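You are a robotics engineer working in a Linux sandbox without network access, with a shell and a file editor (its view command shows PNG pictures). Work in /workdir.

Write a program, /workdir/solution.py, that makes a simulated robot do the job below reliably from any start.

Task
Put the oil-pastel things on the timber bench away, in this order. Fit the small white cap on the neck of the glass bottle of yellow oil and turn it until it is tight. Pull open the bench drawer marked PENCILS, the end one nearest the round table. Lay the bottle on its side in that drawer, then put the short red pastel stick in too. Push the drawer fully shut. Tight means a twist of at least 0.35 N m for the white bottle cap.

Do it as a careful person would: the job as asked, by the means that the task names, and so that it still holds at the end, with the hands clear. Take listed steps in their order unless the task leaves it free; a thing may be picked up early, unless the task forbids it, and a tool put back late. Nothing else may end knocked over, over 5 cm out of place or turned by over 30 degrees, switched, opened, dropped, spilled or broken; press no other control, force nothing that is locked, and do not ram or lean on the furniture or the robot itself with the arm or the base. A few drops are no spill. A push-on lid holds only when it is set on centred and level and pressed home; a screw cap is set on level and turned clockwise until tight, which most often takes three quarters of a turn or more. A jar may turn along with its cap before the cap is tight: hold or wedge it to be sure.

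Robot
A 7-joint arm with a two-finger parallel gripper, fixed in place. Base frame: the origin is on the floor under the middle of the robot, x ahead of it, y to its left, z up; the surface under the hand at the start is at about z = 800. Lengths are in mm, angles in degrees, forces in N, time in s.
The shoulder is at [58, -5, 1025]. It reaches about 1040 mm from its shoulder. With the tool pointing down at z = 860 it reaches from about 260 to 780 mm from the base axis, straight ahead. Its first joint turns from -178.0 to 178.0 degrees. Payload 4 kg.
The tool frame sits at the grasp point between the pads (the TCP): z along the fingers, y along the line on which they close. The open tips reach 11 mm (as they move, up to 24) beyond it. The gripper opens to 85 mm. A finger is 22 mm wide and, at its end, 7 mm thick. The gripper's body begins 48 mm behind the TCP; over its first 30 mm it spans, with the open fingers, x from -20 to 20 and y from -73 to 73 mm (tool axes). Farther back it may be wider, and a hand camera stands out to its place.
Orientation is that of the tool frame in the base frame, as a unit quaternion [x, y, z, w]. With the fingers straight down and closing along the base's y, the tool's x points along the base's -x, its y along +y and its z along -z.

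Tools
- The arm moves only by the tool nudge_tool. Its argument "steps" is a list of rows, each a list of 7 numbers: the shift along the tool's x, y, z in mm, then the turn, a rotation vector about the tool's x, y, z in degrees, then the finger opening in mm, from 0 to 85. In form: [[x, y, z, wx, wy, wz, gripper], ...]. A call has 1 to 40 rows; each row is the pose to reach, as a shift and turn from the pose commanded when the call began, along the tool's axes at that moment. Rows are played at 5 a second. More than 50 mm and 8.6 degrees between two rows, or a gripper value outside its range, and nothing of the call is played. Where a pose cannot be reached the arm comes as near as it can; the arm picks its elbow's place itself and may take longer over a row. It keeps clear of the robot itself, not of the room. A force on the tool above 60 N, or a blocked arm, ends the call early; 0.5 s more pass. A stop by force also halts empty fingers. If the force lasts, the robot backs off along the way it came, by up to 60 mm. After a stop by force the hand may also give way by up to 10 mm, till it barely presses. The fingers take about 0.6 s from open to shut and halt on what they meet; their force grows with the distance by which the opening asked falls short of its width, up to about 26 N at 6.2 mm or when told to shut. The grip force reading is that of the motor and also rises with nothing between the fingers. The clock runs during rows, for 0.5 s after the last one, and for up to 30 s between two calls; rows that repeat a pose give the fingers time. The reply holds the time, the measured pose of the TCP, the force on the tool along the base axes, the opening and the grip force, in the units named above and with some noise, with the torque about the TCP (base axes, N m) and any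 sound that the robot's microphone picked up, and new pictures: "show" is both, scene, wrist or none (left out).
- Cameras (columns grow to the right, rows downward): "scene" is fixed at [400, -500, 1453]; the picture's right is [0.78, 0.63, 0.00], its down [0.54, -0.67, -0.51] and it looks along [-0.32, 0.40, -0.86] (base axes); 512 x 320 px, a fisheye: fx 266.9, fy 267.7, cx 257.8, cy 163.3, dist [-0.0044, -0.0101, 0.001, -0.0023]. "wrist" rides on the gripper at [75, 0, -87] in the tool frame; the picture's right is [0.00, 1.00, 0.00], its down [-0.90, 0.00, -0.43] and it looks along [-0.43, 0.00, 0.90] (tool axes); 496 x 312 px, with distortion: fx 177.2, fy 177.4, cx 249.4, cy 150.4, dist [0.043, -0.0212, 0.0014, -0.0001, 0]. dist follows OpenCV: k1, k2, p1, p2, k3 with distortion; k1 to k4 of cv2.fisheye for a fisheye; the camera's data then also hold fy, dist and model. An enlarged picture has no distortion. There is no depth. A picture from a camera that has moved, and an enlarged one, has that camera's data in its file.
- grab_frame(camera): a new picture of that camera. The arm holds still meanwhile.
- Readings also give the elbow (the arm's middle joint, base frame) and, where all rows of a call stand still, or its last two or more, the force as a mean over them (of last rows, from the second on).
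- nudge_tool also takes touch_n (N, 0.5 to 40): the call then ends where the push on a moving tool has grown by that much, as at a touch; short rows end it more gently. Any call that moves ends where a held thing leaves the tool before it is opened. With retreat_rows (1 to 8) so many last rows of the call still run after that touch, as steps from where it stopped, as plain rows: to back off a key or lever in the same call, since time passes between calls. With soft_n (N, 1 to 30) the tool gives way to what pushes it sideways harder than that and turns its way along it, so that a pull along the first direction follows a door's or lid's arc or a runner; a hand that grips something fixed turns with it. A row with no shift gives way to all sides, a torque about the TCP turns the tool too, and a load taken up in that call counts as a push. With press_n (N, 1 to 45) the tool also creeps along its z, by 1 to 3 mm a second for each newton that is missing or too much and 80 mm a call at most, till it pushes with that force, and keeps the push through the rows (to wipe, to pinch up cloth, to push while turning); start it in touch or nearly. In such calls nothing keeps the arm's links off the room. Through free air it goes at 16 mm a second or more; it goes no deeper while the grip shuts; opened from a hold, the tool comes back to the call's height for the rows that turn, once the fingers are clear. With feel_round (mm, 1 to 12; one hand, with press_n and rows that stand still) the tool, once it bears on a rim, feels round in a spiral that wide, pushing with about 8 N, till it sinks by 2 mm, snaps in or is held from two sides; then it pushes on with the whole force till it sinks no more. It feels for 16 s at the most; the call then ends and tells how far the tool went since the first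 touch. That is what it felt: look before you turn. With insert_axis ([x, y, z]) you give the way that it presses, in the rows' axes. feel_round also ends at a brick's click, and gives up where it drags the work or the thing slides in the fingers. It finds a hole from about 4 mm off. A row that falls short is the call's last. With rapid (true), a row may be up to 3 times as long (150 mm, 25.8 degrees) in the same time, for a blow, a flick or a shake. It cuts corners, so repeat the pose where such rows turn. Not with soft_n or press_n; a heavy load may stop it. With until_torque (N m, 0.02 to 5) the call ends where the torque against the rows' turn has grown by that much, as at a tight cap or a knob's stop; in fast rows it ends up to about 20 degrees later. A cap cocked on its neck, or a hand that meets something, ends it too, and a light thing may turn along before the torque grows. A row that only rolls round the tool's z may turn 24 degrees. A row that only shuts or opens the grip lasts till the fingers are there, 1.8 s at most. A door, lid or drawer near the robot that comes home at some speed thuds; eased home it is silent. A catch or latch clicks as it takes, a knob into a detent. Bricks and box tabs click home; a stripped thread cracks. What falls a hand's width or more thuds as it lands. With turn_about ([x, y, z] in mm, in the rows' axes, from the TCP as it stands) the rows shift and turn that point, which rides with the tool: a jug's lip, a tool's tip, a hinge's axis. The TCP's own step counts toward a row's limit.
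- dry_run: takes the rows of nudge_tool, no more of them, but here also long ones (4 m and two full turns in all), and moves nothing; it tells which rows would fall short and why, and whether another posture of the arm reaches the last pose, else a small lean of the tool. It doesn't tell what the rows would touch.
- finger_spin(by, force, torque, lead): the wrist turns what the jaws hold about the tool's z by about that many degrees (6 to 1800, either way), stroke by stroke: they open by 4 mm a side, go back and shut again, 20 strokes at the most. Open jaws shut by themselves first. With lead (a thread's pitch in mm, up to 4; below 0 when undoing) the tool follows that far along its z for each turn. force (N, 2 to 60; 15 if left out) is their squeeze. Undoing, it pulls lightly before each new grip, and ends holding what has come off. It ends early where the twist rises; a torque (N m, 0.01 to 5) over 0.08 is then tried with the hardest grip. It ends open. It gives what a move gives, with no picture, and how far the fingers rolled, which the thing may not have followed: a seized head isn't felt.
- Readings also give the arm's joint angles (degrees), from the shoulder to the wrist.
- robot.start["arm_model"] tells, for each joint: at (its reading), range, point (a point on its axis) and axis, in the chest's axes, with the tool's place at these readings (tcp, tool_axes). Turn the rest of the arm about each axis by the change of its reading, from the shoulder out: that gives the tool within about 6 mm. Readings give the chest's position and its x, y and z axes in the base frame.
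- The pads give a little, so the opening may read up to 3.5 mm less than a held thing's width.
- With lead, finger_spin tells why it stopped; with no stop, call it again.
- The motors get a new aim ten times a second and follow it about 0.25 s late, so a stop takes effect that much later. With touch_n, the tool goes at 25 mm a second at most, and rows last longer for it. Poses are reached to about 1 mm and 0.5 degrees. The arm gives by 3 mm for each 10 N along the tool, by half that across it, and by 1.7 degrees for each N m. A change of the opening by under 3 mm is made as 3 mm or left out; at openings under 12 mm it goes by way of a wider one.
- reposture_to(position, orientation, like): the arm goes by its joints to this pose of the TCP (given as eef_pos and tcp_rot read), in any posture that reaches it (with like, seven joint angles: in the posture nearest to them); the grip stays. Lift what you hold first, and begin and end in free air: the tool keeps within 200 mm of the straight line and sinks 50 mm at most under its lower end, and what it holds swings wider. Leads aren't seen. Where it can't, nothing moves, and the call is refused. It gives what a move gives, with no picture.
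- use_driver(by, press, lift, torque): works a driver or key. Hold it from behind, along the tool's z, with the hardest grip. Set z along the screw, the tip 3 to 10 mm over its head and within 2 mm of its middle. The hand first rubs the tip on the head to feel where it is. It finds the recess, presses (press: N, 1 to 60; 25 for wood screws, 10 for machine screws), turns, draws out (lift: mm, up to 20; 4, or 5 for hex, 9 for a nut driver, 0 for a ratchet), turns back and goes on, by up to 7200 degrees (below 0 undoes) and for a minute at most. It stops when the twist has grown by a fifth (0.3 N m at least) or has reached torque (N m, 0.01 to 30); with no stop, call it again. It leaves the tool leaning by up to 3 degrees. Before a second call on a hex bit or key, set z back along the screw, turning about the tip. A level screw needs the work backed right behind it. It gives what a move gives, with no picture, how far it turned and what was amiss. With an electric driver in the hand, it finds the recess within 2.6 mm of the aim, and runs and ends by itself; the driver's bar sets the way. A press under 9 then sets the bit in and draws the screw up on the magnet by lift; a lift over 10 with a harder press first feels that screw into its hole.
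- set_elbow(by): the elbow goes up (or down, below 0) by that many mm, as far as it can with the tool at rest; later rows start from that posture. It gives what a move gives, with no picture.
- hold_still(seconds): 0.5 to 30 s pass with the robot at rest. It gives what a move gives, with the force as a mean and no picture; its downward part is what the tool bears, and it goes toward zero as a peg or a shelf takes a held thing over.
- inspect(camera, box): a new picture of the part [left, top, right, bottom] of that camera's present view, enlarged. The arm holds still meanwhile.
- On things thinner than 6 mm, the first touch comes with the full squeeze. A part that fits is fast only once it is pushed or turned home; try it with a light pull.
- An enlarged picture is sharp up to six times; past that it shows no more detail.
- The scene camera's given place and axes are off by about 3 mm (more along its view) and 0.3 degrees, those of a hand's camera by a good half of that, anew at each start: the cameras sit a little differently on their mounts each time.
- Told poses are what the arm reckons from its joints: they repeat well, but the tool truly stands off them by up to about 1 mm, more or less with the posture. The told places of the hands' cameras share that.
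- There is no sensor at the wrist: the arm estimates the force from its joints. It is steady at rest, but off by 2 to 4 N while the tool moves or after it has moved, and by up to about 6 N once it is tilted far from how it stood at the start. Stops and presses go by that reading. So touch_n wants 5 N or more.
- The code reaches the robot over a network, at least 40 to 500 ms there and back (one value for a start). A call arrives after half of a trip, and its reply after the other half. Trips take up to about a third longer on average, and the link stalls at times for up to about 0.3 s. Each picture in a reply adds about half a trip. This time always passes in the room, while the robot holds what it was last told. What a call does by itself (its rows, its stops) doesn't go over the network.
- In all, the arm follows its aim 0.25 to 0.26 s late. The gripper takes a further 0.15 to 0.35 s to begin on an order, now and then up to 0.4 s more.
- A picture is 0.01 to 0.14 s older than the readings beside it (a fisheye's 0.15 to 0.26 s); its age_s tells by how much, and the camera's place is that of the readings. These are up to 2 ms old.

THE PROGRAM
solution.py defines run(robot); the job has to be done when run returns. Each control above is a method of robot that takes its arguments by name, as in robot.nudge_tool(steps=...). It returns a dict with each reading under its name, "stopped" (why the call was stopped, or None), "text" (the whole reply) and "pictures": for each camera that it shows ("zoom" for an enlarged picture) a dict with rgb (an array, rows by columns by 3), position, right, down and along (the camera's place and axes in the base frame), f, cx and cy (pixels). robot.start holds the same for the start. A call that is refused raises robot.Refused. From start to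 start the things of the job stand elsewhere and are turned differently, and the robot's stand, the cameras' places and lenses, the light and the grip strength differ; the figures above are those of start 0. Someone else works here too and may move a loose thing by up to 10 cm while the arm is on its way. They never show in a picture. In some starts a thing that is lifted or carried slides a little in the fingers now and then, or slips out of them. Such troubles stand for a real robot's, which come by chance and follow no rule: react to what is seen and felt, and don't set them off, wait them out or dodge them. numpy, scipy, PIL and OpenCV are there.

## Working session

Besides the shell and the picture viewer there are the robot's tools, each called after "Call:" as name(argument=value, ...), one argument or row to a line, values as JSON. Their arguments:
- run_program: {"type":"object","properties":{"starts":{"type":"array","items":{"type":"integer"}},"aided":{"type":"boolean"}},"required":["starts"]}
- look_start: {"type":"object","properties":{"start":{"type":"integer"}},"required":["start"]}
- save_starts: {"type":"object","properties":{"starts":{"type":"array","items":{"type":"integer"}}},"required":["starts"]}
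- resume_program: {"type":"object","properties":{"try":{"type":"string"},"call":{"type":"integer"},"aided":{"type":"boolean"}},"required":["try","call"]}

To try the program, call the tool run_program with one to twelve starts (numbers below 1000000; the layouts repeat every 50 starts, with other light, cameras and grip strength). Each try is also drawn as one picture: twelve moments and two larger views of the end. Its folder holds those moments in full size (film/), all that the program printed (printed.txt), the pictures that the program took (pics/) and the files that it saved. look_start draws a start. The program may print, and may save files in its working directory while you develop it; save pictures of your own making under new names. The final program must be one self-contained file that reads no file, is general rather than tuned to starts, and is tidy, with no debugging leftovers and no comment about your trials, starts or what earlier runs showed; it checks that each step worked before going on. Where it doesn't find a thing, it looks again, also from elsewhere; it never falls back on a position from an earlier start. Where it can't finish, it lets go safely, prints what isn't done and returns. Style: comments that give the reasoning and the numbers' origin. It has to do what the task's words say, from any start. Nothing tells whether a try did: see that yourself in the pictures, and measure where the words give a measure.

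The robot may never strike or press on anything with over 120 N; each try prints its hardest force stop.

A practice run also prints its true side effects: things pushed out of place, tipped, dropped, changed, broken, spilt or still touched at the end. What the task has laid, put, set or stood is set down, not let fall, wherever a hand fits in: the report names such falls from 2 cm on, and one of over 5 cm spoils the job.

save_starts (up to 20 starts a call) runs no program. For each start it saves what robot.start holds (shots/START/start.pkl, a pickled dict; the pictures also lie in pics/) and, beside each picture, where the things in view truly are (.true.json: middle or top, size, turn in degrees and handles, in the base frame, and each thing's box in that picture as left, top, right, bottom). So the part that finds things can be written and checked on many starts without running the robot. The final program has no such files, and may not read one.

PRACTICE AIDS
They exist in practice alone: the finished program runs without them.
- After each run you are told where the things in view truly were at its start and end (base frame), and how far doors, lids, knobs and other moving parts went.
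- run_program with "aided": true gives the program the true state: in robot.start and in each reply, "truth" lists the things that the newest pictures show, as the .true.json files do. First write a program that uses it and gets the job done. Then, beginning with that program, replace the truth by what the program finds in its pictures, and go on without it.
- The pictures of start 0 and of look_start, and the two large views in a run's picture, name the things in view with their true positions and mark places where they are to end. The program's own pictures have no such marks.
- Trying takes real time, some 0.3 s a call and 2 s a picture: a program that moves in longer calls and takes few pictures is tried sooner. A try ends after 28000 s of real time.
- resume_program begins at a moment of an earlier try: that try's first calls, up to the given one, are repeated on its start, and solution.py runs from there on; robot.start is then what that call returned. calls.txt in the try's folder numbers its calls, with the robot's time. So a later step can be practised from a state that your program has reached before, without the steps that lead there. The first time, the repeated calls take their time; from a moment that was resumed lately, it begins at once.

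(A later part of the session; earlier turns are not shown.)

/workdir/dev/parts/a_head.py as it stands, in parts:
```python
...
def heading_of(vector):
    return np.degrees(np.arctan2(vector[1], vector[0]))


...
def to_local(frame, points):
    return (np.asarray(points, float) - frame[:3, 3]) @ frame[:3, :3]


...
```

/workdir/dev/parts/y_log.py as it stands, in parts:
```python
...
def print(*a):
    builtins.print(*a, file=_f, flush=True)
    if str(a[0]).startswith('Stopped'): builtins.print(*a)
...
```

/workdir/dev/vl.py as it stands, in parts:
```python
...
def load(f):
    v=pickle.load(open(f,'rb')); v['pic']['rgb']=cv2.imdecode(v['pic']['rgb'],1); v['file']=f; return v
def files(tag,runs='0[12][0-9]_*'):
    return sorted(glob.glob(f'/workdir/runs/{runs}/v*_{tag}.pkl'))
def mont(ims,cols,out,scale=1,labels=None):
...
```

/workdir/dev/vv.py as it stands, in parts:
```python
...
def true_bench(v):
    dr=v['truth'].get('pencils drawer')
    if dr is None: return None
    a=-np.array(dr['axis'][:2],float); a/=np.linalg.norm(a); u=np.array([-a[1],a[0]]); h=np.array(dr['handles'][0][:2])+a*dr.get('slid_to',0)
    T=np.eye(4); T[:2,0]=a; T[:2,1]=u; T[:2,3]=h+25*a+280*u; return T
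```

```bash
cd /workdir; cat dev/parts/d_job.py
```

```text
# ---------------------------------------------------------------- the job

HOVER_Z = 1020.0                  # the finger tips pass 40 mm over the bottle
CAP_CARRY_Z = 995.0               # the held cap's rim passes 25 mm over the neck
NEAREST_SPOT = 480.0              # from the shoulder
UPRIGHT_REACH = {"bottle": 660.0, "cap": 700.0, "pastel": 700.0}      # with the hand upright over it
PULL = (190.0, 270.0)             # less leaves no room for bottle and hand, more isn't needed
HALFWAY = 100.0                   # from here on the hand may stand steeply over the handle
HANDLE_OPENING = 36.0
FINGER_TIP, FINGER_HALF_WIDTH = 24.0, 11.0
STANDOFF = {"cap": 70.0, "pastel": 70.0, "bottle": 100.0}

# Nothing but friction keeps the bottle from turning along with its cap: the
# wrist torque shows 0.0116 N m for each newton on its foot, 4 of them its own.
# So 44 N on the cap hold it up to 0.55 N m, and beyond that it slips, which
# spares the thread.  The pads can't pass that much on; the palm can.
TIGHT = 0.35
RUN_DOWN_PRESS, TIGHTEN_PRESS = 10.0, 44.0
RUN_DOWN_TURN = 270.0             # the cap seats about 245 degrees after it is set on
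PALM = 49.0                       # behind the TCP
NECK_PLAY = 1.5                   # how far off the neck's axis the cap still goes on


class Slipped(Exception):
    """What was carried has left the fingers."""


def pinch_pose(thing, heading, pitch, roll=0.0):
    """A grasp of a low thing: the lowest corner of the shut fingers ends
    2.5 mm over what the thing lies on, beside the thing's middle."""
    sin, cos = np.sin(np.radians(pitch)), np.cos(np.radians(pitch))
    position = at_height(thing.middle, thing.floor + 2.5 + FINGER_TIP * sin + FINGER_HALF_WIDTH * cos)
    return tool_pose(position - FINGER_HALF_WIDTH * cos * level(heading), heading, pitch, roll)


class Job:
    def __init__(self, robot):
        self.hand = Hand(robot)
        self.planner = self.hand.planner
        self.eyes = Eyes(robot)
        self.bench = None             # the bench frame, once it is found
        self.things = {}              # where each was last seen
        self.shut_handle = None       # the middle of the handle with the drawer shut
        self.pulled = 0.0
        self.capped = False

    # ---- what is where

    @property
    def inward(self):
        """The heading in which the drawer shuts."""
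        return heading_of(self.bench[:3, 0])

    def reach(self, point):
        return apart(point, self.planner.shoulder)

    def bearing(self, point):
        return heading_of(point - self.planner.shoulder)

    def drawer_parts(self, pulled):
        frame = self.bench @ make_pose((-pulled, DRAWER_Y, 0), np.eye(3))
        inner, low = FRONT_X + FRONT_THICKNESS, DRAWER_FLOOR_Z - 10
        return [box(frame, (FRONT_X, -FRONT_HALF_WIDTH, low), (inner, FRONT_HALF_WIDTH, DRAWER_TOP_Z)),
                box(frame, (inner, -DRAWER_HALF_WIDTH - 14, low), (400, -DRAWER_HALF_WIDTH, 745)),
                box(frame, (inner, DRAWER_HALF_WIDTH, low), (400, DRAWER_HALF_WIDTH + 14, 745))]

    def obstacles(self, but=None, drawer=True):
        """The furniture, and all loose things but the one that is handled."""
        found = [box(self.bench, (0, -BENCH_LENGTH, 0), (BENCH_DEPTH, 0, BENCH_Z)),
                 box(self.bench, (325, -BENCH_LENGTH, 0), (BENCH_DEPTH, -468, 820)),     # canvases
                 box(self.bench, (530, -BENCH_LENGTH, 0), (BENCH_DEPTH, -460, 880)),     # boards
                 box(self.bench, (480, -BENCH_LENGTH, 0), (BENCH_DEPTH, -950, 1080)),    # paint bottles
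                 box(self.bench, (-100, 230, 0), (2000, 2000, 900))]                     # chairs, round table
        if drawer and self.pulled > 0:
            found += self.drawer_parts(self.pulled)
        for name, thing in self.things.items():
            if name != but and (drawer or thing.on_top):
                found.append(rod(*thing.ends(), thing.radius + (8 if name == "bottle" else 0)))
        return found

    def travel(self, posture):
        """Change posture high over the bench, where it doesn't matter what was moved on it."""
        if self.bench is None:
            below = box(np.eye(4), (-2000, -2000, 0), (2000, 2000, 900))
            obstacles = [below]
        else:
            obstacles = self.obstacles() + [box(self.bench, (0, -BENCH_LENGTH, 0), (BENCH_DEPTH, 0, 975))]
        self.hand.travel(posture, obstacles)

    def hover(self, pose, z=HOVER_Z):
        """A pose high over another, drawn toward the robot as far as the arm needs."""
        pose = raised_to(pose, max(z, pose[2, 3]))
        wrist = backed(pose, WRIST_BEHIND_TCP)[:3, 3] - self.planner.shoulder
        excess = np.hypot(*wrist[:2]) - np.sqrt(max((WRIST_REACH[1] - 25) ** 2 - wrist[2] ** 2, 0))
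        return shifted(pose, -max(excess, 0) * level(heading_of(wrist)))

    def way_in(self, grasp, standoff):
        near = backed(grasp, standoff)
        return [self.hover(near), near, grasp]

    def way_out(self, pose, standoff):
        return self.way_in(pose, standoff)[::-1]

    def choose(self, plans, but=None, drawer=True):
        return self.planner.choose(plans, self.obstacles(but, drawer), self.hand.joints)

    # ---- looking

    def find_bench(self):
        """Look round from above; the robot may stand at any side of the corner."""
        pictures = []
        side = 1 if self.bearing(self.hand.position) > 0 else -1
        for bearings, height in (((60, 0, -60), 1200), ((-85, -30, 30, 85), 1130)):
            for bearing in side * np.array(bearings):
                position = at_height(self.planner.shoulder + 460 * level(bearing), height)
                plans = [Plan([tool_pose(position, bearing, 56)] * 2, 85.0)]
                choice = self.planner.choose(plans, [], self.hand.joints)
                if choice:
                    self.travel(choice[1])
                    pictures.append(self.eyes.view())
            self.bench = self.eyes.find_bench(pictures)
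            if self.bench is not None:
                return
        raise Stuck("the bench wasn't found")

    def look_from_above(self, target, side=0.0, height=430.0):
        """Put the camera over the near side of a point, with that point well above the fingers in its picture."""
        plans = []
        for slant, swing in itertools.product((20, 28, 36, 44, 12), (0, -15, 15)):
            heading = self.bearing(target) + side + swing
            # The camera looks 25.5 degrees under the fingers' line; the point is to lie 14 over its axis.
            pose = tool_pose(np.zeros(3), heading, 90 - slant + 14 - 25.5)
            camera = target + height * (UP - np.tan(np.radians(slant)) * level(heading))
            pose = placed(pose, camera - pose[:3, :3] @ CAMERA_IN_TOOL)
            plans.append(Plan([pose] * 2, 85.0, 0.3 * abs(slant - 20) + 0.2 * abs(swing)))
        choice = self.choose(plans)
        if choice:
            self.travel(choice[1])
        return bool(choice)

    def search(self, names):
        """Look for things all over the bench's end, from one place after another."""
        missing = set(names)
        for name in missing:
            self.things.pop(name, None)
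        for x, y, side in ((250, -260, 0), (250, -400, 35), (250, -130, -35), (130, -300, -20), (400, -250, 20)):
            if self.look_from_above(to_base(self.bench, (x, y, BENCH_Z)), side):
                self.things.update(self.eyes.search_bench(self.bench, missing, self.capped, self.things))
                missing -= set(self.things)
            if not missing:
                return
        raise Stuck("not found: " + ", ".join(sorted(missing)))

    def look_again(self, name):
        """See a thing anew from where the hand is; gives how far it is from where it was."""
        before = self.things[name]
        seen = self.eyes.find_near(before, self.bench)
        if seen is None:
            del self.things[name]
            return np.inf
        self.things[name] = seen
        return before.change_to(seen)

    def need(self, *names):
        missing = [name for name in names if name not in self.things]
        if missing:
            self.search(missing)

    # ---- picking up and setting down

    def pick(self, name, choice, width):
        """Play a plan's first three poses and take hold of the thing.

        It is looked at again from each, since someone may have moved it.  Gives the
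        grasp as it was made, or None, with the hand back up, if it didn't work.
        """
        plan, posture = choice
        high, near, grasp = plan.poses[:3]
        planned = self.things[name]
        self.travel(posture)
        self.hand.grip(plan.opening)
        self.look_again(name)
        if name not in self.things or planned.change_to(self.things[name]) > 25:
            return None
        near = planned.carry_along(near, self.things[name])
        self.hand.go(near)
        self.look_again(name)
        if name in self.things and planned.change_to(self.things[name]) < 30:
            grasp = planned.carry_along(grasp, self.things[name])
            near = backed(grasp, STANDOFF[name])
            self.hand.go(near, backed(grasp, 0.55 * STANDOFF[name]), speed=100)
            if self.look_again(name) < 8 and not self.hand.feel(grasp, speed=25):
                self.hand.settle(grasp)
                if abs(self.hand.grip(0) - width) < 5:
                    return self.hand.pose
                self.hand.grip(plan.opening)
        self.hand.go(near, high)
        return None

    def carry(self, *poses, **options):
        width = self.hand.width
        for pose in poses:
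            arrived = self.hand.move(pose, **options)
            if self.hand.width < width - 5 or "left" in str(self.hand.reading["stopped"]):
                raise Slipped()
            if not arrived:
                raise Stuck("the arm was stopped while carrying")

    def set_down(self, pose, opening):
        """Lower what is held until it bears, also if it slid in the fingers, and let go."""
        if not self.hand.feel(shifted(pose, -12 * UP), speed=12):
            raise Stuck("nothing was felt under the held thing")
        self.hand.grip(opening)

    def free_spots(self, name):
        """Some places on the bench, with their costs, that the upright hand reaches: away
        from the edges and the other things, and not in the hand's way to those."""
        grid = [(x, y, BENCH_Z) for x in range(50, 460, 15) for y in range(-640, -49, 15) if x < 260 or y > -400]
        spots = to_base(self.bench, grid)
        reach = np.linalg.norm((spots - self.planner.shoulder)[:, :2], axis=1)
        fit = (reach > NEAREST_SPOT) & (reach < UPRIGHT_REACH[name] - 12)
        costs = (0.04 * np.abs(reach - 585) + 0.015 * np.linalg.norm(spots - self.things[name].middle, axis=1)
                 + 0.12 * np.maximum(0, 100 - np.abs(grid)[:, :2].min(axis=1)))
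        for other in self.things.values():
            if other.name != name and other.on_top:
                foot = at_height(other.middle, BENCH_Z)
                gap = np.linalg.norm(spots - foot, axis=1)
                fit &= gap > 95
                costs += 0.1 * np.maximum(0, 170 - gap)
                if name == "bottle" and other.name == "cap" and self.reach(foot) > UPRIGHT_REACH["cap"]:
                    costs += 0.15 * np.maximum(0, 200 - rod(at_height(self.planner.shoulder, BENCH_Z), foot, 0)(spots))
        chosen = []
        while fit.any() and len(chosen) < 10:
            best = np.argmin(np.where(fit, costs, np.inf))
            chosen.append((costs[best], spots[best]))
            fit &= np.linalg.norm(spots - spots[best], axis=1) > 40
        return chosen

    def bring_near(self, name):
        """Move a thing to where the upright hand reaches it; tells whether there was a way.
        It is carried just over the bench, and higher only where something lies between."""
        thing = self.things[name]
        others = [other for other in self.things.values() if other.name != name and other.on_top]
        plans, grasps = [], self.grasps(name)
        for cost, spot in self.free_spots(name):
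            track = rod(at_height(thing.middle, BENCH_Z), spot + 0.1 * UP, thing.footprint + 12)
            crossed = [other for other in others if track(at_height(other.middle, BENCH_Z)) < other.footprint]
            if any(other.name == "bottle" for other in crossed):
                continue
            lift = 34.0 if crossed else 8.0
            for grasp, swing in itertools.product(grasps, (0, -30, 30)):
                begin = grasp.poses[0]
                rotation = turn("z", wrapped(self.bearing(spot) - self.bearing(thing.middle)) + swing)
                end = make_pose(spot + rotation @ (begin[:3, 3] - at_height(thing.middle, BENCH_Z)), rotation @ begin[:3, :3])
                poses = (self.way_in(begin, STANDOFF[name]) + [shifted(begin, lift * UP), shifted(end, lift * UP)]
                         + self.way_out(end, STANDOFF[name]))
                plans.append(Plan(poses, grasp.opening, cost + grasp.cost + 0.05 * abs(swing) + 0.5 * lift, (grasp.note, spot)))
        choice = self.choose(plans, but=name)
        if choice is None:
            return False
        width, spot = choice[0].note
        if self.pick(name, choice, width) is not None:
            begin, lifted, over, end, back, high = choice[0].poses[2:]
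            self.carry(raised_to(self.hand.pose, lifted[2, 3]), speed=60)
            self.carry(over, speed=110, spin=25)
            self.set_down(end, choice[0].opening)
            self.things[name] = thing._replace(middle=at_height(spot, thing.middle[2]),
                                               heading=thing.heading + heading_of(end[:3, 1]) - heading_of(begin[:3, 1]))
            self.hand.go(back, speed=120)
            self.hand.go(high)
        return True

    def rearrange(self, *names):
        """Move the first of these things that can be moved."""
        if not any(self.bring_near(name) for name in names if name in self.things):
            raise Stuck(f"the {names[0]} is out of reach")

    def grasps(self, name):
        """Ways to take a thing, each a plan of one pose with the width of a good hold."""
        thing = self.things[name]
        bearing = self.bearing(thing.middle)
        found = []
        if name == "bottle":
            # From the side, so that a quarter turn lays it down with the hand above it.
            for pitch, swing in itertools.product((15, 22, 29), range(-75, 76, 15)):
                middle = at_height(thing.middle, thing.floor + BOTTLE_GRIP_HEIGHT)
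                pose = backed(tool_pose(middle, bearing + swing, pitch), 3)
                found.append(Plan([pose], 85.0, 0.06 * abs(swing) + 0.2 * abs(pitch - 22), 2 * BOTTLE_RADIUS))
        elif name == "cap":
            for pitch, swing in itertools.product((80, 70, 60, 50, 40, 30), range(-90, 91, 30)):
                found.append(Plan([pinch_pose(thing, bearing + swing, pitch)], 60.0,
< truncated lines 294-331 >
... self.things["cap"], self.things["bottle"]
        plans = []
        for roll, more in itertools.product(range(-180, 180, 20), (0, -60, -120)):
            grasp = pinch_pose(cap, self.bearing(cap.middle), 90, roll)
            over = placed(rolled(grasp, more), at_height(bottle.middle, CAP_CARRY_Z))
            poses = self.way_in(grasp, STANDOFF["cap"]) + [backed(grasp, 40), self.hover(grasp, CAP_CARRY_Z), over]
            for stroke in (180, 300):
                turns = [rolled(over, stroke * part / 3) for part in (1, 2, 3)]
                plans.append(Plan(poses + turns, 60.0, 0.02 * abs(more) + 0.04 * (300 - stroke), stroke))
        return plans

    def cap_bottle(self):
        self.need("bottle", "cap", "pastel")
        if not self.fit_for_capping(self.things["bottle"]):
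            self.rearrange("bottle", "cap", "pastel")
            return False
        choice = self.choose(self.capping_plans(), but="cap")
        if choice is None:
            self.rearrange("cap", "bottle")
            return False
        grasp = self.pick("cap", choice, 2 * CAP_RADIUS)
        if grasp is None:
            return False
        lifted, high, over = choice[0].poses[3:6]
        self.carry(lifted, high, over)
        del self.things["cap"]
        self.look_again("bottle")
        self.set_cap_on()
        self.run_cap_down(choice[0].note)
        self.tighten_cap()
        self.capped = True
        self.things["bottle"] = self.things["bottle"]._replace(capped=True)
        return True

    def set_cap_on(self):
        """Lower the held cap onto the neck.  Where it lands on the rim it is lifted and
        tried at the likeliest place that is left: sliding it about would tip the bottle."""
        upright = tool_pose(np.zeros(3), heading_of(self.hand.pose[:3, 0]), 90)
        held = self.eyes.held_cap(self.hand.pose)
        neck = at_height(self.things["bottle"].middle, BENCH_Z + BOTTLE_HEIGHT)
        on_rim = neck + CAP_HEIGHT / 2 * UP - upright[:3, :3] @ held
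        self.hand.go(placed(upright, on_rim + 8 * UP))
        self.look_again("bottle")
        on_rim[:2] += self.things["bottle"].middle[:2] - neck[:2]
        places = np.array([(x, y, 0) for x in np.arange(-6, 6.1, 0.5) for y in np.arange(-6, 6.1, 0.5)])
        fits = 1 / (1 + np.exp(4 * (np.linalg.norm(places[:, None] - places, axis=-1) - NECK_PLAY)))
        chance = (1 + np.sum(places ** 2, axis=1) / 4) ** -2.5
        for _ in range(14):
            aim = placed(upright, on_rim + places[np.argmax(fits @ chance)])
            self.hand.settle(shifted(aim, 4 * UP))
            self.hand.feel(shifted(aim, -22 * UP), speed=12)
            landed = self.hand.position - on_rim
            if landed[2] < -9:
                return
            chance *= 1 - 0.9 * fits[np.argmin(np.linalg.norm(places - at_height(landed, 0), axis=1))]
            self.hand.go(shifted(self.hand.pose, 4 * UP))
        raise Stuck("the cap didn't go onto the neck")

    def run_cap_down(self, stroke):
        """Turn the cap between the pads till it seats; the bottle then turns along."""
        left = RUN_DOWN_TURN
        while True:
            self.hand.press(RUN_DOWN_PRESS)
            self.hand.twist(min(stroke, left), 45, press_n=RUN_DOWN_PRESS)
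            self.hand.press(1, rows=8)
            pose = self.hand.pose
            self.hand.grip(85)
            left -= stroke
            if left <= 0:
                return
            self.hand.twist(-stroke, 70)
            self.hand.settle(rolled(pose, -stroke))
            self.hand.grip(0)

    def tighten_cap(self):
        """Press the palm on the cap and turn; gives the torque that was reached."""
        pose = self.hand.pose
        on_cap = tool_pose(at_height(pose[:3, 3], BENCH_Z + CAPPED_HEIGHT - PALM), heading_of(pose[:3, 0]), 90)
        self.hand.go(rolled(shifted(on_cap, 18 * UP), -65), speed=80)
        # The force readings have an offset, so the same steps are made in free air first.
        idle = np.mean([self.hand.turn_step(4) for _ in range(4)], axis=0)
        self.hand.settle(placed(self.hand.pose, on_cap[:3, 3] + 12 * UP))
        self.hand.feel(shifted(self.hand.pose, -22 * UP), speed=15)
        print('PALM AT', self.hand.position[2] + PALM)
        # The arm sags outward as it presses, which would lever the bottle onto its
        # rim.  Giving way by 0.4 mm a newton takes that push off again.
        load, given, torques = idle, np.zeros(3), []
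        for force, angle in [(16, 0), (24, 0), (32, 0), (39, 0), (TIGHTEN_PRESS, 0)] + [(TIGHTEN_PRESS, 4)] * 9:
            way = 0.4 * at_height(load - idle, 0)
            load = self.hand.turn_step(angle, way, press_n=force)
            given += way
            torques.append(load[2] - idle[2])
        print('TORQUE', np.round(np.array(torques) * 100), idle)
        self.hand.turn_step(0, -given, rows=14, press_n=1)
        self.hand.go(placed(self.hand.pose, on_cap[:3, 3] + 30 * UP), speed=60)
        self.hand.go(raised_to(on_cap, CAP_CARRY_Z), self.hover(on_cap))

    # ---- steps 2 and 5: the drawer

    def handle_choice(self, now, then):
        """A way to take the bar, between a finger above and one below it, and to
        slide the drawer from one opening to another."""
        out = -self.bench[:3, 0]
        grasps = []
        for pitch, swing, roll in itertools.product((20, 30, 40, 50, 60, 68), (0, -15, 15, -30, 30), (-90, 90)):
            grasp = tool_pose(self.shut_handle + now * out, self.inward, pitch, roll)
            # The bar lies in the pads' plane however the hand swings about its closing line.
            # It is held 11 mm from the tips, which so stay clear of the drawer's front.
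            grasp = backed(make_pose(grasp[:3, 3], grasp[:3, :3] @ turn("y", swing)), 11)
            grasps.append(Plan([grasp], HANDLE_OPENING, 0.12 * abs(swing) + 0.15 * abs(pitch - 35)))
        plans = [plan._replace(poses=self.way_in(plan.poses[0], 60)
                               + self.way_out(shifted(plan.poses[0], (then - now) * out), 60), note=then)
                 for plan in self.planner.sift(grasps, self.drawer_parts(now))]
        return self.choose(plans, drawer=False)

    def longest_pull(self):
        """How far the drawer can come out, clear of the robot's own plate, and be shut again."""
        edge = np.linspace((FRONT_X, DRAWER_Y - FRONT_HALF_WIDTH, 720), (FRONT_X, DRAWER_Y + FRONT_HALF_WIDTH, 720), 34)
        for pull in np.arange(PULL[1], PULL[0] - 1, -10):
            if (PLATE(to_base(self.bench, edge - (pull, 0, 0))).min() > 18
                    and self.handle_choice(HALFWAY, pull) and self.handle_choice(pull + 5, HALFWAY)):
                return pull
        raise Stuck("there is no room to open the drawer")

    def take_handle(self, goal):
        """Grip the handle so as to slide the drawer to the goal or, where no one grip
        does for all the way, to halfway.  Gives that opening, or None if it didn't work."""
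        choice = self.handle_choice(self.pulled, goal)
        if choice is None and abs(self.pulled - HALFWAY) > 30:
            choice = self.handle_choice(self.pulled, HALFWAY)
        if choice is None:
            raise Stuck("the drawer's handle is out of reach")
        plan, posture = choice
        high, near, grasp = plan.poses[:3]
        self.travel(posture)
        self.hand.opening = HANDLE_OPENING
        self.hand.go(near)
        expected = self.shut_handle - self.pulled * self.bench[:3, 0]
        seen = self.eyes.find_handle(self.bench, expected)
        if seen is not None:
            grasp = shifted(grasp, seen - expected)
            self.hand.go(backed(grasp, 40))
            if not self.hand.feel(grasp, speed=25) and abs(self.hand.grip(0) - HANDLE_WIDTH) < 5:
                return plan.note
            self.hand.grip(HANDLE_OPENING)
        self.hand.go(near, high)
        return None

    def slide_drawer(self, goal):
        stop = self.take_handle(goal)
        if stop is None:
            return
        inward, begin = self.bench[:3, 0], self.hand.pose
        end = shifted(begin, (self.pulled - stop) * inward)
        if stop > 0:
            self.hand.move(end, speed=110, soft_n=10)
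        else:
            # Eased home, until the stop is felt.
            self.hand.move(shifted(end, -15 * inward), speed=90, soft_n=10)
            self.home = self.hand.feel(shifted(end, 12 * inward), force=12, speed=12)
        self.pulled = max(0, self.pulled + (begin[:3, 3] - self.hand.position) @ inward)
        self.hand.grip(HANDLE_OPENING)
        self.hand.go(*self.way_out(self.hand.pose, 60)[1:])

    def open_drawer(self):
        self.shut_handle = to_base(self.bench, (HANDLE_X, DRAWER_Y, HANDLE_Z))
        pull = self.longest_pull()
        self.slide_drawer(pull)
        return self.pulled > pull - 15

    def shut_drawer(self):
        self.slide_drawer(0.0)
        return self.pulled < 5

    # ---- steps 3 and 4: into the drawer

    def drawer_spots(self, margin):
        """Points on the floor of the drawer's open part."""
        front = FRONT_X + FRONT_THICKNESS - self.pulled
        grid = itertools.product(np.linspace(front + margin, -margin, 7),
                                 DRAWER_Y + np.linspace(margin - DRAWER_HALF_WIDTH, DRAWER_HALF_WIDTH - margin, 9),
                                 [DRAWER_FLOOR_Z])
        return to_base(self.bench, list(grid))

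    def laying_poses(self, pitch):
        """Tool poses that have the bottle, taken with that pitch, lying in the drawer."""
        walls = self.obstacles("bottle")
        found = []
        for spot, swing in itertools.product(self.drawer_spots(48), range(0, 360, 30)):
            heading = self.inward + swing
            middle = spot + BOTTLE_RADIUS * UP
            axis = middle + np.outer((29 - BOTTLE_GRIP_HEIGHT, 45, CAPPED_HEIGHT - BOTTLE_GRIP_HEIGHT - 17), level(heading))
            # The foot's rim stands out 12 mm more than a ball would.
            gap = (distance_from(walls, axis) - (BOTTLE_RADIUS + 6, BOTTLE_RADIUS, CAP_RADIUS + 7)).min()
            if gap > 10:
                # Along the drawer it doesn't roll when that is shut; at one side it leaves room for the pastel.
                aside = abs(to_local(self.bench, middle)[1] - DRAWER_Y)
                cost = 0.1 * abs(wrapped(swing, 180)) + 0.5 * max(0, 25 - gap) + 0.1 * abs(aside - 60)
                pose = backed(tool_pose(middle, heading, 90 + pitch), 3)
                found.append(Plan([pose, raised_to(pose, 895)], 85.0, cost, heading))
        return self.planner.sift(found, walls)

    def bottle_plans(self):
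        lays = {pitch: self.laying_poses(pitch) for pitch in (15, 22, 29)}
        plans = []
        for grasp in self.grasps("bottle"):
            begin = grasp.poses[0]
            heading, pitch = heading_of(begin[:3, 2]), round(np.degrees(np.arcsin(-begin[2, 2])))
            for lay in lays[pitch][:30]:
                end = lay.poses[0]
                lifted, over = shifted(begin, 35 * UP), raised_to(end, 895)
                short = wrapped(lay.note - heading)
                for change in (short, short - np.copysign(360, short)):
                    if abs(change) < 215:
                        turning = [tool_pose(lifted[:3, 3] + part * (over[:3, 3] - lifted[:3, 3]),
                                             heading + part ** 2 * change, pitch + 90 * np.sin(np.pi / 2 * part))
                                   for part in (0.25, 0.5, 0.75)]
                        poses = self.way_in(begin, STANDOFF["bottle"]) + [lifted, *turning, over, end, over, self.hover(over)]
                        plans.append(Plan(poses, 85.0, grasp.cost + lay.cost + 0.02 * abs(change), lay.note))
        return plans

    def lay_bottle(self):
        self.need("bottle")
        choice = self.choose(self.bottle_plans(), but="bottle")
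        if choice is None:
            self.rearrange("bottle", "pastel")
            return False
        heading = choice[0].note
        if self.pick("bottle", choice, 2 * BOTTLE_RADIUS) is None:
            return False
        *way, end, over, high = choice[0].poses[3:]
        self.carry(*way, shifted(end, 20 * UP))
        self.set_down(end, 85)
        middle = backed(end, -3)[:3, 3] + (CAPPED_HEIGHT / 2 - BOTTLE_GRIP_HEIGHT) * level(heading)
        self.things["bottle"] = Thing("bottle", middle, heading, lying=True, capped=True)
        self.hand.go(shifted(end, 70 * UP), speed=100)
        self.hand.go(over, high)
        self.look_again("bottle")
        return True

    def pastel_plans(self):
        pastel = self.things["pastel"]
        obstacles = self.obstacles("pastel")
        plans = []
        for pitch in (90, 75, 60):
            ends = []
            for spot, heading in itertools.product(self.drawer_spots(45), self.inward + np.arange(0, 360, 30)):
                lying = pastel._replace(middle=spot + PASTEL_WIDTH / 2 * UP, heading=heading)
                gap = distance_from(obstacles, np.linspace(*lying.ends(), 5)).min()
                if gap > 28:
                    pose = pinch_pose(lying, heading, pitch)
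                    ends.append(Plan([pose, raised_to(pose, 870)], 42.0, 0.2 * max(0, 60 - gap), lying))
            ends = self.planner.sift(ends, obstacles)
            for heading, end in itertools.product((pastel.heading, pastel.heading + 180), ends[:80]):
                grasp = pinch_pose(pastel, heading, pitch)
                over = raised_to(end.poses[0], 870)
                poses = self.way_in(grasp, STANDOFF["pastel"]) + [raised_to(grasp, 860), over, end.poses[0], over, self.hover(over)]
                change = abs(wrapped(end.note.heading - heading))
                plans.append(Plan(poses, 42.0, end.cost + 0.2 * (90 - pitch) + 0.02 * change, end.note))
        return plans

    def put_pastel(self):
        self.need("pastel")
        choice = self.choose(self.pastel_plans(), but="pastel")
        if choice is None:
            self.rearrange("pastel")
            return False
        if self.pick("pastel", choice, PASTEL_WIDTH) is None:
            return False
        *way, end, over, high = choice[0].poses[3:]
        self.carry(*way, shifted(end, 15 * UP))
        self.set_down(end, 35)
        self.things["pastel"] = choice[0].note
        self.hand.go(shifted(end, 70 * UP))
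        self.look_again("pastel")
        self.hand.go(over, high)
        return True


def run(robot):
    job = Job(robot)
    steps = [("capping the bottle", job.cap_bottle), ("opening the drawer", job.open_drawer),
             ("laying the bottle in the drawer", job.lay_bottle), ("putting the pastel in", job.put_pastel),
             ("shutting the drawer", job.shut_drawer)]
    try:
        job.find_bench()
        while steps:
            job.repeat(steps[0][1], steps[0][0])
            steps.pop(0)
    except (Stuck, robot.Refused) as trouble:
        print(f"Stopped: {trouble}. Not done: {', '.join(name for name, _ in steps)}.")
```

```bash
cd /workdir; sed -n 288,335p dev/parts/d_job.py; cat dev/vl.py dev/vv.py dev/t6.py dev/t8.py
```

```text
                middle = at_height(thing.middle, thing.floor + BOTTLE_GRIP_HEIGHT)
                pose = backed(tool_pose(middle, bearing + swing, pitch), 3)
                found.append(Plan([pose], 85.0, 0.06 * abs(swing) + 0.2 * abs(pitch - 22), 2 * BOTTLE_RADIUS))
        elif name == "cap":
            for pitch, swing in itertools.product((80, 70, 60, 50, 40, 30), range(-90, 91, 30)):
                found.append(Plan([pinch_pose(thing, bearing + swing, pitch)], 60.0,
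                                  0.15 * (90 - pitch) + 0.03 * abs(swing), 2 * CAP_RADIUS))
        else:
            for pitch, quarter in itertools.product((80, 70, 60, 50, 40, 32, 25, 20), (0, 90, 180, 270)):
                by_ends = quarter % 180 > 0
                # Fingers that close on the stick turn it straight, so they may come askew.
                for skew in (0, -8, 8) if by_ends else (0, -15, 15, -30, 30, -45, 45):
                    heading = thing.heading + quarter + skew
                    swing = abs(wrapped(heading - bearing))
                    if swing < 100:
                        found.append(Plan([pinch_pose(thing, heading, pitch)], 85.0 if by_ends else 42 + 0.8 * abs(skew),
                                          0.15 * (90 - pitch) + 0.02 * swing + 0.25 * abs(skew) + 6 * by_ends,
                                          PASTEL_LENGTH if by_ends else PASTEL_WIDTH))
        return self.planner.sift(found, self.obstacles(name))

    def repeat(self, step, name):
        """Try a step until it tells that it is done."""
        for _ in range(10):
            try:
                if step():
                    return
            except Slipped:
                self.recover()
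        raise Stuck(f"{name} kept going wrong")

    def recover(self):
        """After a slip: clear off, and forget where the things were."""
        self.hand.grip(85)
        self.hand.go(*self.way_out(self.hand.pose, 90)[1:])
        self.things.clear()

    # ---- step 1: the cap

    def fit_for_capping(self, bottle):
        x, y, _ = to_local(self.bench, bottle.middle)
        return NEAREST_SPOT - 40 < self.reach(bottle.middle) < UPRIGHT_REACH["bottle"] and x > 40 and y < -40

    def capping_plans(self):
        cap, bottle = self.things["cap"], self.things["bottle"]
        plans = []
        for roll, more in itertools.product(range(-180, 180, 20), (0, -60, -120)):
            grasp = pinch_pose(cap, self.bearing(cap.middle), 90, roll)
            over = placed(rolled(grasp, more), at_height(bottle.middle, CAP_CARRY_Z))
import pickle,glob,cv2,numpy as np
def load(f):
    v=pickle.load(open(f,'rb')); v['pic']['rgb']=cv2.imdecode(v['pic']['rgb'],1); v['file']=f; return v
def files(tag,runs='0[12][0-9]_*'):
    return sorted(glob.glob(f'/workdir/runs/{runs}/v*_{tag}.pkl'))
def mont(ims,cols,out,scale=1,labels=None):
    ims=[cv2.resize(i,None,fx=scale,fy=scale,interpolation=cv2.INTER_AREA if scale<1 else cv2.INTER_CUBIC) if scale!=1 else i for i in ims]
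    h=max(i.shape[0] for i in ims); w=max(i.shape[1] for i in ims); rows=-(-len(ims)//cols)
    M=np.zeros((rows*h,cols*w,3),np.uint8)
    for k,i in enumerate(ims):
        if i.ndim==2: i=np.dstack([i]*3)
        y,x=k//cols*h,k%cols*w; M[y:y+i.shape[0],x:x+i.shape[1]]=i
        if labels: cv2.putText(M,str(labels[k]),(x+2,y+12),0,0.42,(0,255,255),1)
    cv2.imwrite(out,M[...,::-1])
def lab(f): p=f.split('/'); return p[-2].split('start')[1]+':'+p[-1][1:4]
import sys
from vl import *
def ns(*parts):
    g={}; exec(compile(''.join(open(f'/workdir/dev/parts/{p}.py').read() for p in parts),'sol','exec'),g); return g
def true_bench(v):
    dr=v['truth'].get('pencils drawer')
    if dr is None: return None
    a=-np.array(dr['axis'][:2],float); a/=np.linalg.norm(a); u=np.array([-a[1],a[0]]); h=np.array(dr['handles'][0][:2])+a*dr.get('slid_to',0)
    T=np.eye(4); T[:2,0]=a; T[:2,1]=u; T[:2,3]=h+25*a+280*u; return T
from vv import *
g=ns('a_head','c1_view'); globals().update({k:v for k,v in g.items() if not k.startswith('__')})
def draw(w,rgb,pts,tan):
    im=cv2.resize(rgb,None,fx=2,fy=2,interpolation=cv2.INTER_CUBIC)
    a=w.project(pts)*2+0.5; b=w.project(pts+1.0*unit(np.cross(tan,pts-w.position)))*2+0.5
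    for p,q in zip(a,b):
        cv2.circle(im,tuple(np.round(p).astype(int)),1,(255,0,0),-1); cv2.circle(im,tuple(np.round(q).astype(int)),0,(0,0,255),-1)
    return im
if __name__=='__main__':
    ims=[]
    for f in [files('zoom_bottle','025_start118')[k] for k in (0,2,3,7)]+[files('heldzoom','025_start121')[0],files('far_cap','025_start121')[0]]:
        v=load(f); w=View(v['pic']); name='cap' if 'far_cap' in f else 'bottle'
        t=v['truth']['white bottle cap' if name=='cap' else 'linseed oil bottle']; O=OUTLINES[name,v['capped']]
        if 'held' in f: O=RING
        sc=lambda p,r: w.edge_score(w.white,*lay_out(w,O,np.column_stack([p,np.full(len(p),800.)]),UP),r)
        p,s=climb(sc,np.array(t['centre'][:2]),4,0.5); print(f[-30:],p-t['centre'][:2],s)
        P,T,_=lay_out(w,O,np.array([[*p,800.]]),UP); ims.append(draw(w,v['pic']['rgb'],P[0],T[0])[:,246:746])
    mont(ims,3,'../view/a.png')
from t6 import *
import time
for d in sorted(glob.glob('/workdir/runs/015_*')+glob.glob('/workdir/runs/02[45]_*')):
    r=d.split('/')[-1]; vs=[View(load(f)['pic']) for f in files('survey',r)]; v=load(files('search',r)[0]); B=true_bench(v)
    t0=time.time(); s,b=bench_corner(vs); t1=time.time()-t0
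    b2,q=refine_bench(View(v['pic']),b)
    e=lambda b: np.r_[to_local(B,b[:3,3])[:2],wrapped(heading_of(b[:3,0])-heading_of(B[:3,0]))].round(1)
    print(r,round(s),e(b),round(q,2),e(b2),round(t1,1))
```

```bash
cd /workdir/dev; cat > t9.py <<'E'
from t6 import *
ims=[];L=[]
for r in ['015_start0','015_start104','015_start105','024_start111','025_start117','025_start121']:
    for f in files('survey',r)[:3]:
        ims.append(load(f)['pic']['rgb']); L.append(lab(f))
mont(ims,3,'../view/a.png',labels=L)
E
python t9.py
```

```text
(no output)
```

View /workdir/view/a.png

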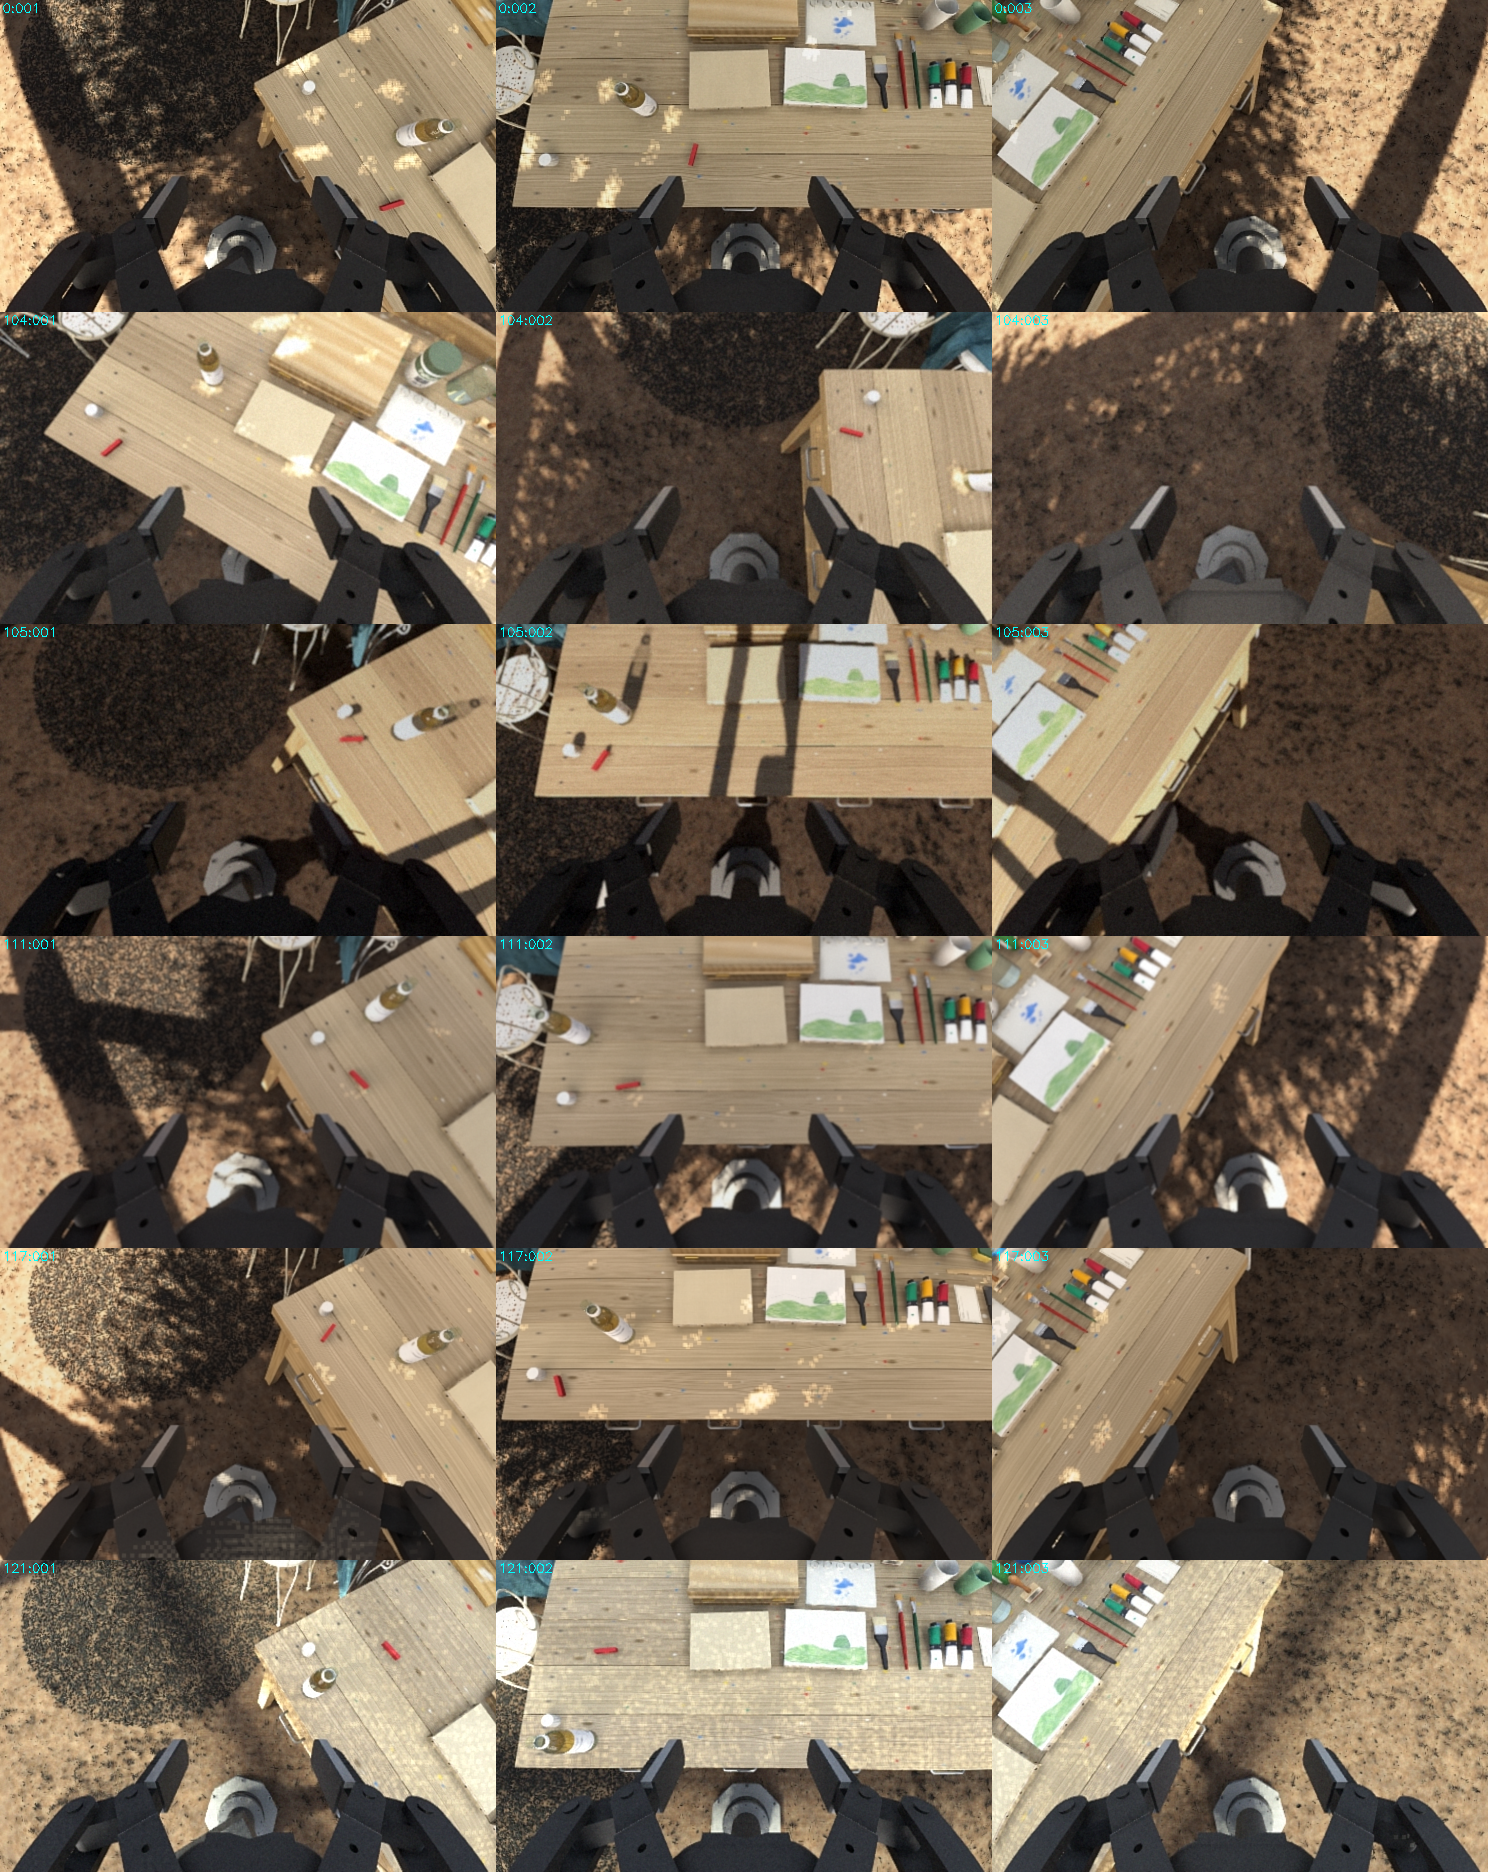

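```bash
cd /workdir/dev; cat > t9.py <<'E'
from t6 import *
import json,os
out=[]
for d in sorted(glob.glob('/workdir/shots/*')):
    T={}
    for f in glob.glob(d+'/pics/*.true.json')+glob.glob(d+'/*.true.json'):
        j=json.load(open(f)); j=j if isinstance(j,list) else j.get('things',j)
        T.update({k['name']:k for k in j})
    B=true_bench({'truth':T})
    if B is None: out.append((int(d.split('/')[-1]),None)); continue
    out.append((int(d.split('/')[-1]),to_local(B,[0,0,0])[:2].round().tolist(),round(heading_of(B[:3,0])),round(np.hypot(*B[:2,3])),round(heading_of(B[:3,3]))))
for o in sorted(out): print(o)
for d in sorted(glob.glob('/workdir/runs/015_*')+glob.glob('/workdir/runs/02[45]_*')):
    r=d.split('/')[-1]; B=true_bench(load(files('search',r)[0])); print(r,to_local(B,[0,0,0])[:2].round().tolist(),round(heading_of(B[:3,0])),round(np.hypot(*B[:2,3])),round(heading_of(B[:3,3])))
E
python t9.py
```

```text
(0, [-450.0, -647.0], 0, 788, 55)
(1, [-500.0, -547.0], -45, 741, 3)
(2, [-450.0, -597.0], -90, 748, -37)
(3, [-601.0, 52.0], 45, 603, 40)
(4, [-250.0, -897.0], -90, 931, -16)
(5, [-550.0, -597.0], 0, 812, 47)
(6, [-250.0, -898.0], -45, 932, 29)
(7, [-550.0, -597.0], 0, 812, 47)
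(8, [-500.0, -47.0], 90, 502, 95)
(9, [-550.0, -597.0], -45, 812, 2)
(10, [-550.0, 2.0], 45, 550, 45)
(11, [-450.0, -597.0], 0, 748, 53)
(12, [-550.0, 2.0], 45, 550, 45)
(13, [-150.0, 503.0], 45, 525, -28)
(14, [-150.0, 503.0], 45, 525, -28)
(15, [-500.0, -47.0], 0, 502, 5)
(16, [-500.0, -48.0], 90, 502, 95)
(17, [-550.0, -697.0], 0, 888, 52)
(18, [-600.0, -47.0], 45, 602, 50)
(19, [-550.0, -97.0], 0, 558, 10)
(20, [-450.0, -648.0], -90, 789, -35)
(21, [-450.0, -647.0], 0, 788, 55)
(22, [-200.0, 453.0], 45, 495, -21)
(23, [-400.0, -647.0], 0, 761, 58)
(24, [-450.0, -597.0], 0, 748, 53)
(25, [-600.0, -47.0], -45, 602, -40)
(26, [-500.0, -547.0], -45, 741, 3)
(27, [-400.0, -597.0], -90, 719, -34)
(28, [-400.0, -548.0], -90, 678, -36)
(29, [-450.0, -597.0], -90, 748, -37)
(30, [-500.0, -547.0], -45, 741, 3)
(31, [-200.0, 453.0], 90, 495, 24)
(32, [-450.0, -647.0], -45, 788, 10)
(33, [-500.0, -47.0], 0, 502, 5)
(34, [-601.0, 52.0], 45, 603, 40)
(35, [-550.0, -498.0], 45, 742, 87)
(36, [-500.0, -547.0], -45, 741, 3)
(37, [-450.0, -597.0], -45, 748, 8)
(38, [-250.0, -898.0], -45, 932, 29)
(39, [-200.0, 453.0], 45, 495, -21)
015_start0 [-450.0, -647.0] 0 788 55
015_start101 [-500.0, -547.0] -45 741 3
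015_start102 [-450.0, -597.0] -90 748 -37
015_start103 [-600.0, 53.0] 45 602 40
015_start104 [-250.0, -898.0] -90 932 -16
015_start105 [-550.0, -597.0] 0 812 47
015_start106 [-250.0, -898.0] -45 932 29
015_start107 [-550.0, -597.0] 0 812 47
015_start108 [-500.0, -47.0] 90 502 95
015_start109 [-550.0, -597.0] -45 812 2
015_start110 [-550.0, 3.0] 45 550 45
015_start15 [-500.0, -47.0] 0 502 5
024_start108 [-500.0, -47.0] 90 502 95
024_start111 [-450.0, -597.0] 0 748 53
024_start112 [-550.0, 2.0] 45 550 45
024_start113 [-150.0, 503.0] 45 525 -28
025_start114 [-150.0, 503.0] 45 525 -28
025_start115 [-500.0, -47.0] 0 502 5
025_start116 [-500.0, -47.0] 90 502 95
025_start117 [-550.0, -697.0] 0 888 52
025_start118 [-600.0, -47.0] 45 602 50
025_start119 [-550.0, -97.0] 0 558 10
025_start120 [-450.0, -647.0] -90 788 -35
025_start121 [-450.0, -647.0] 0 788 55
025_start122 [-200.0, 453.0] 45 495 -21
025_start123 [-400.0, -647.0] 0 761 58
025_start124 [-450.0, -597.0] 0 748 53
025_start125 [-600.0, -47.0] -45 602 -40
```

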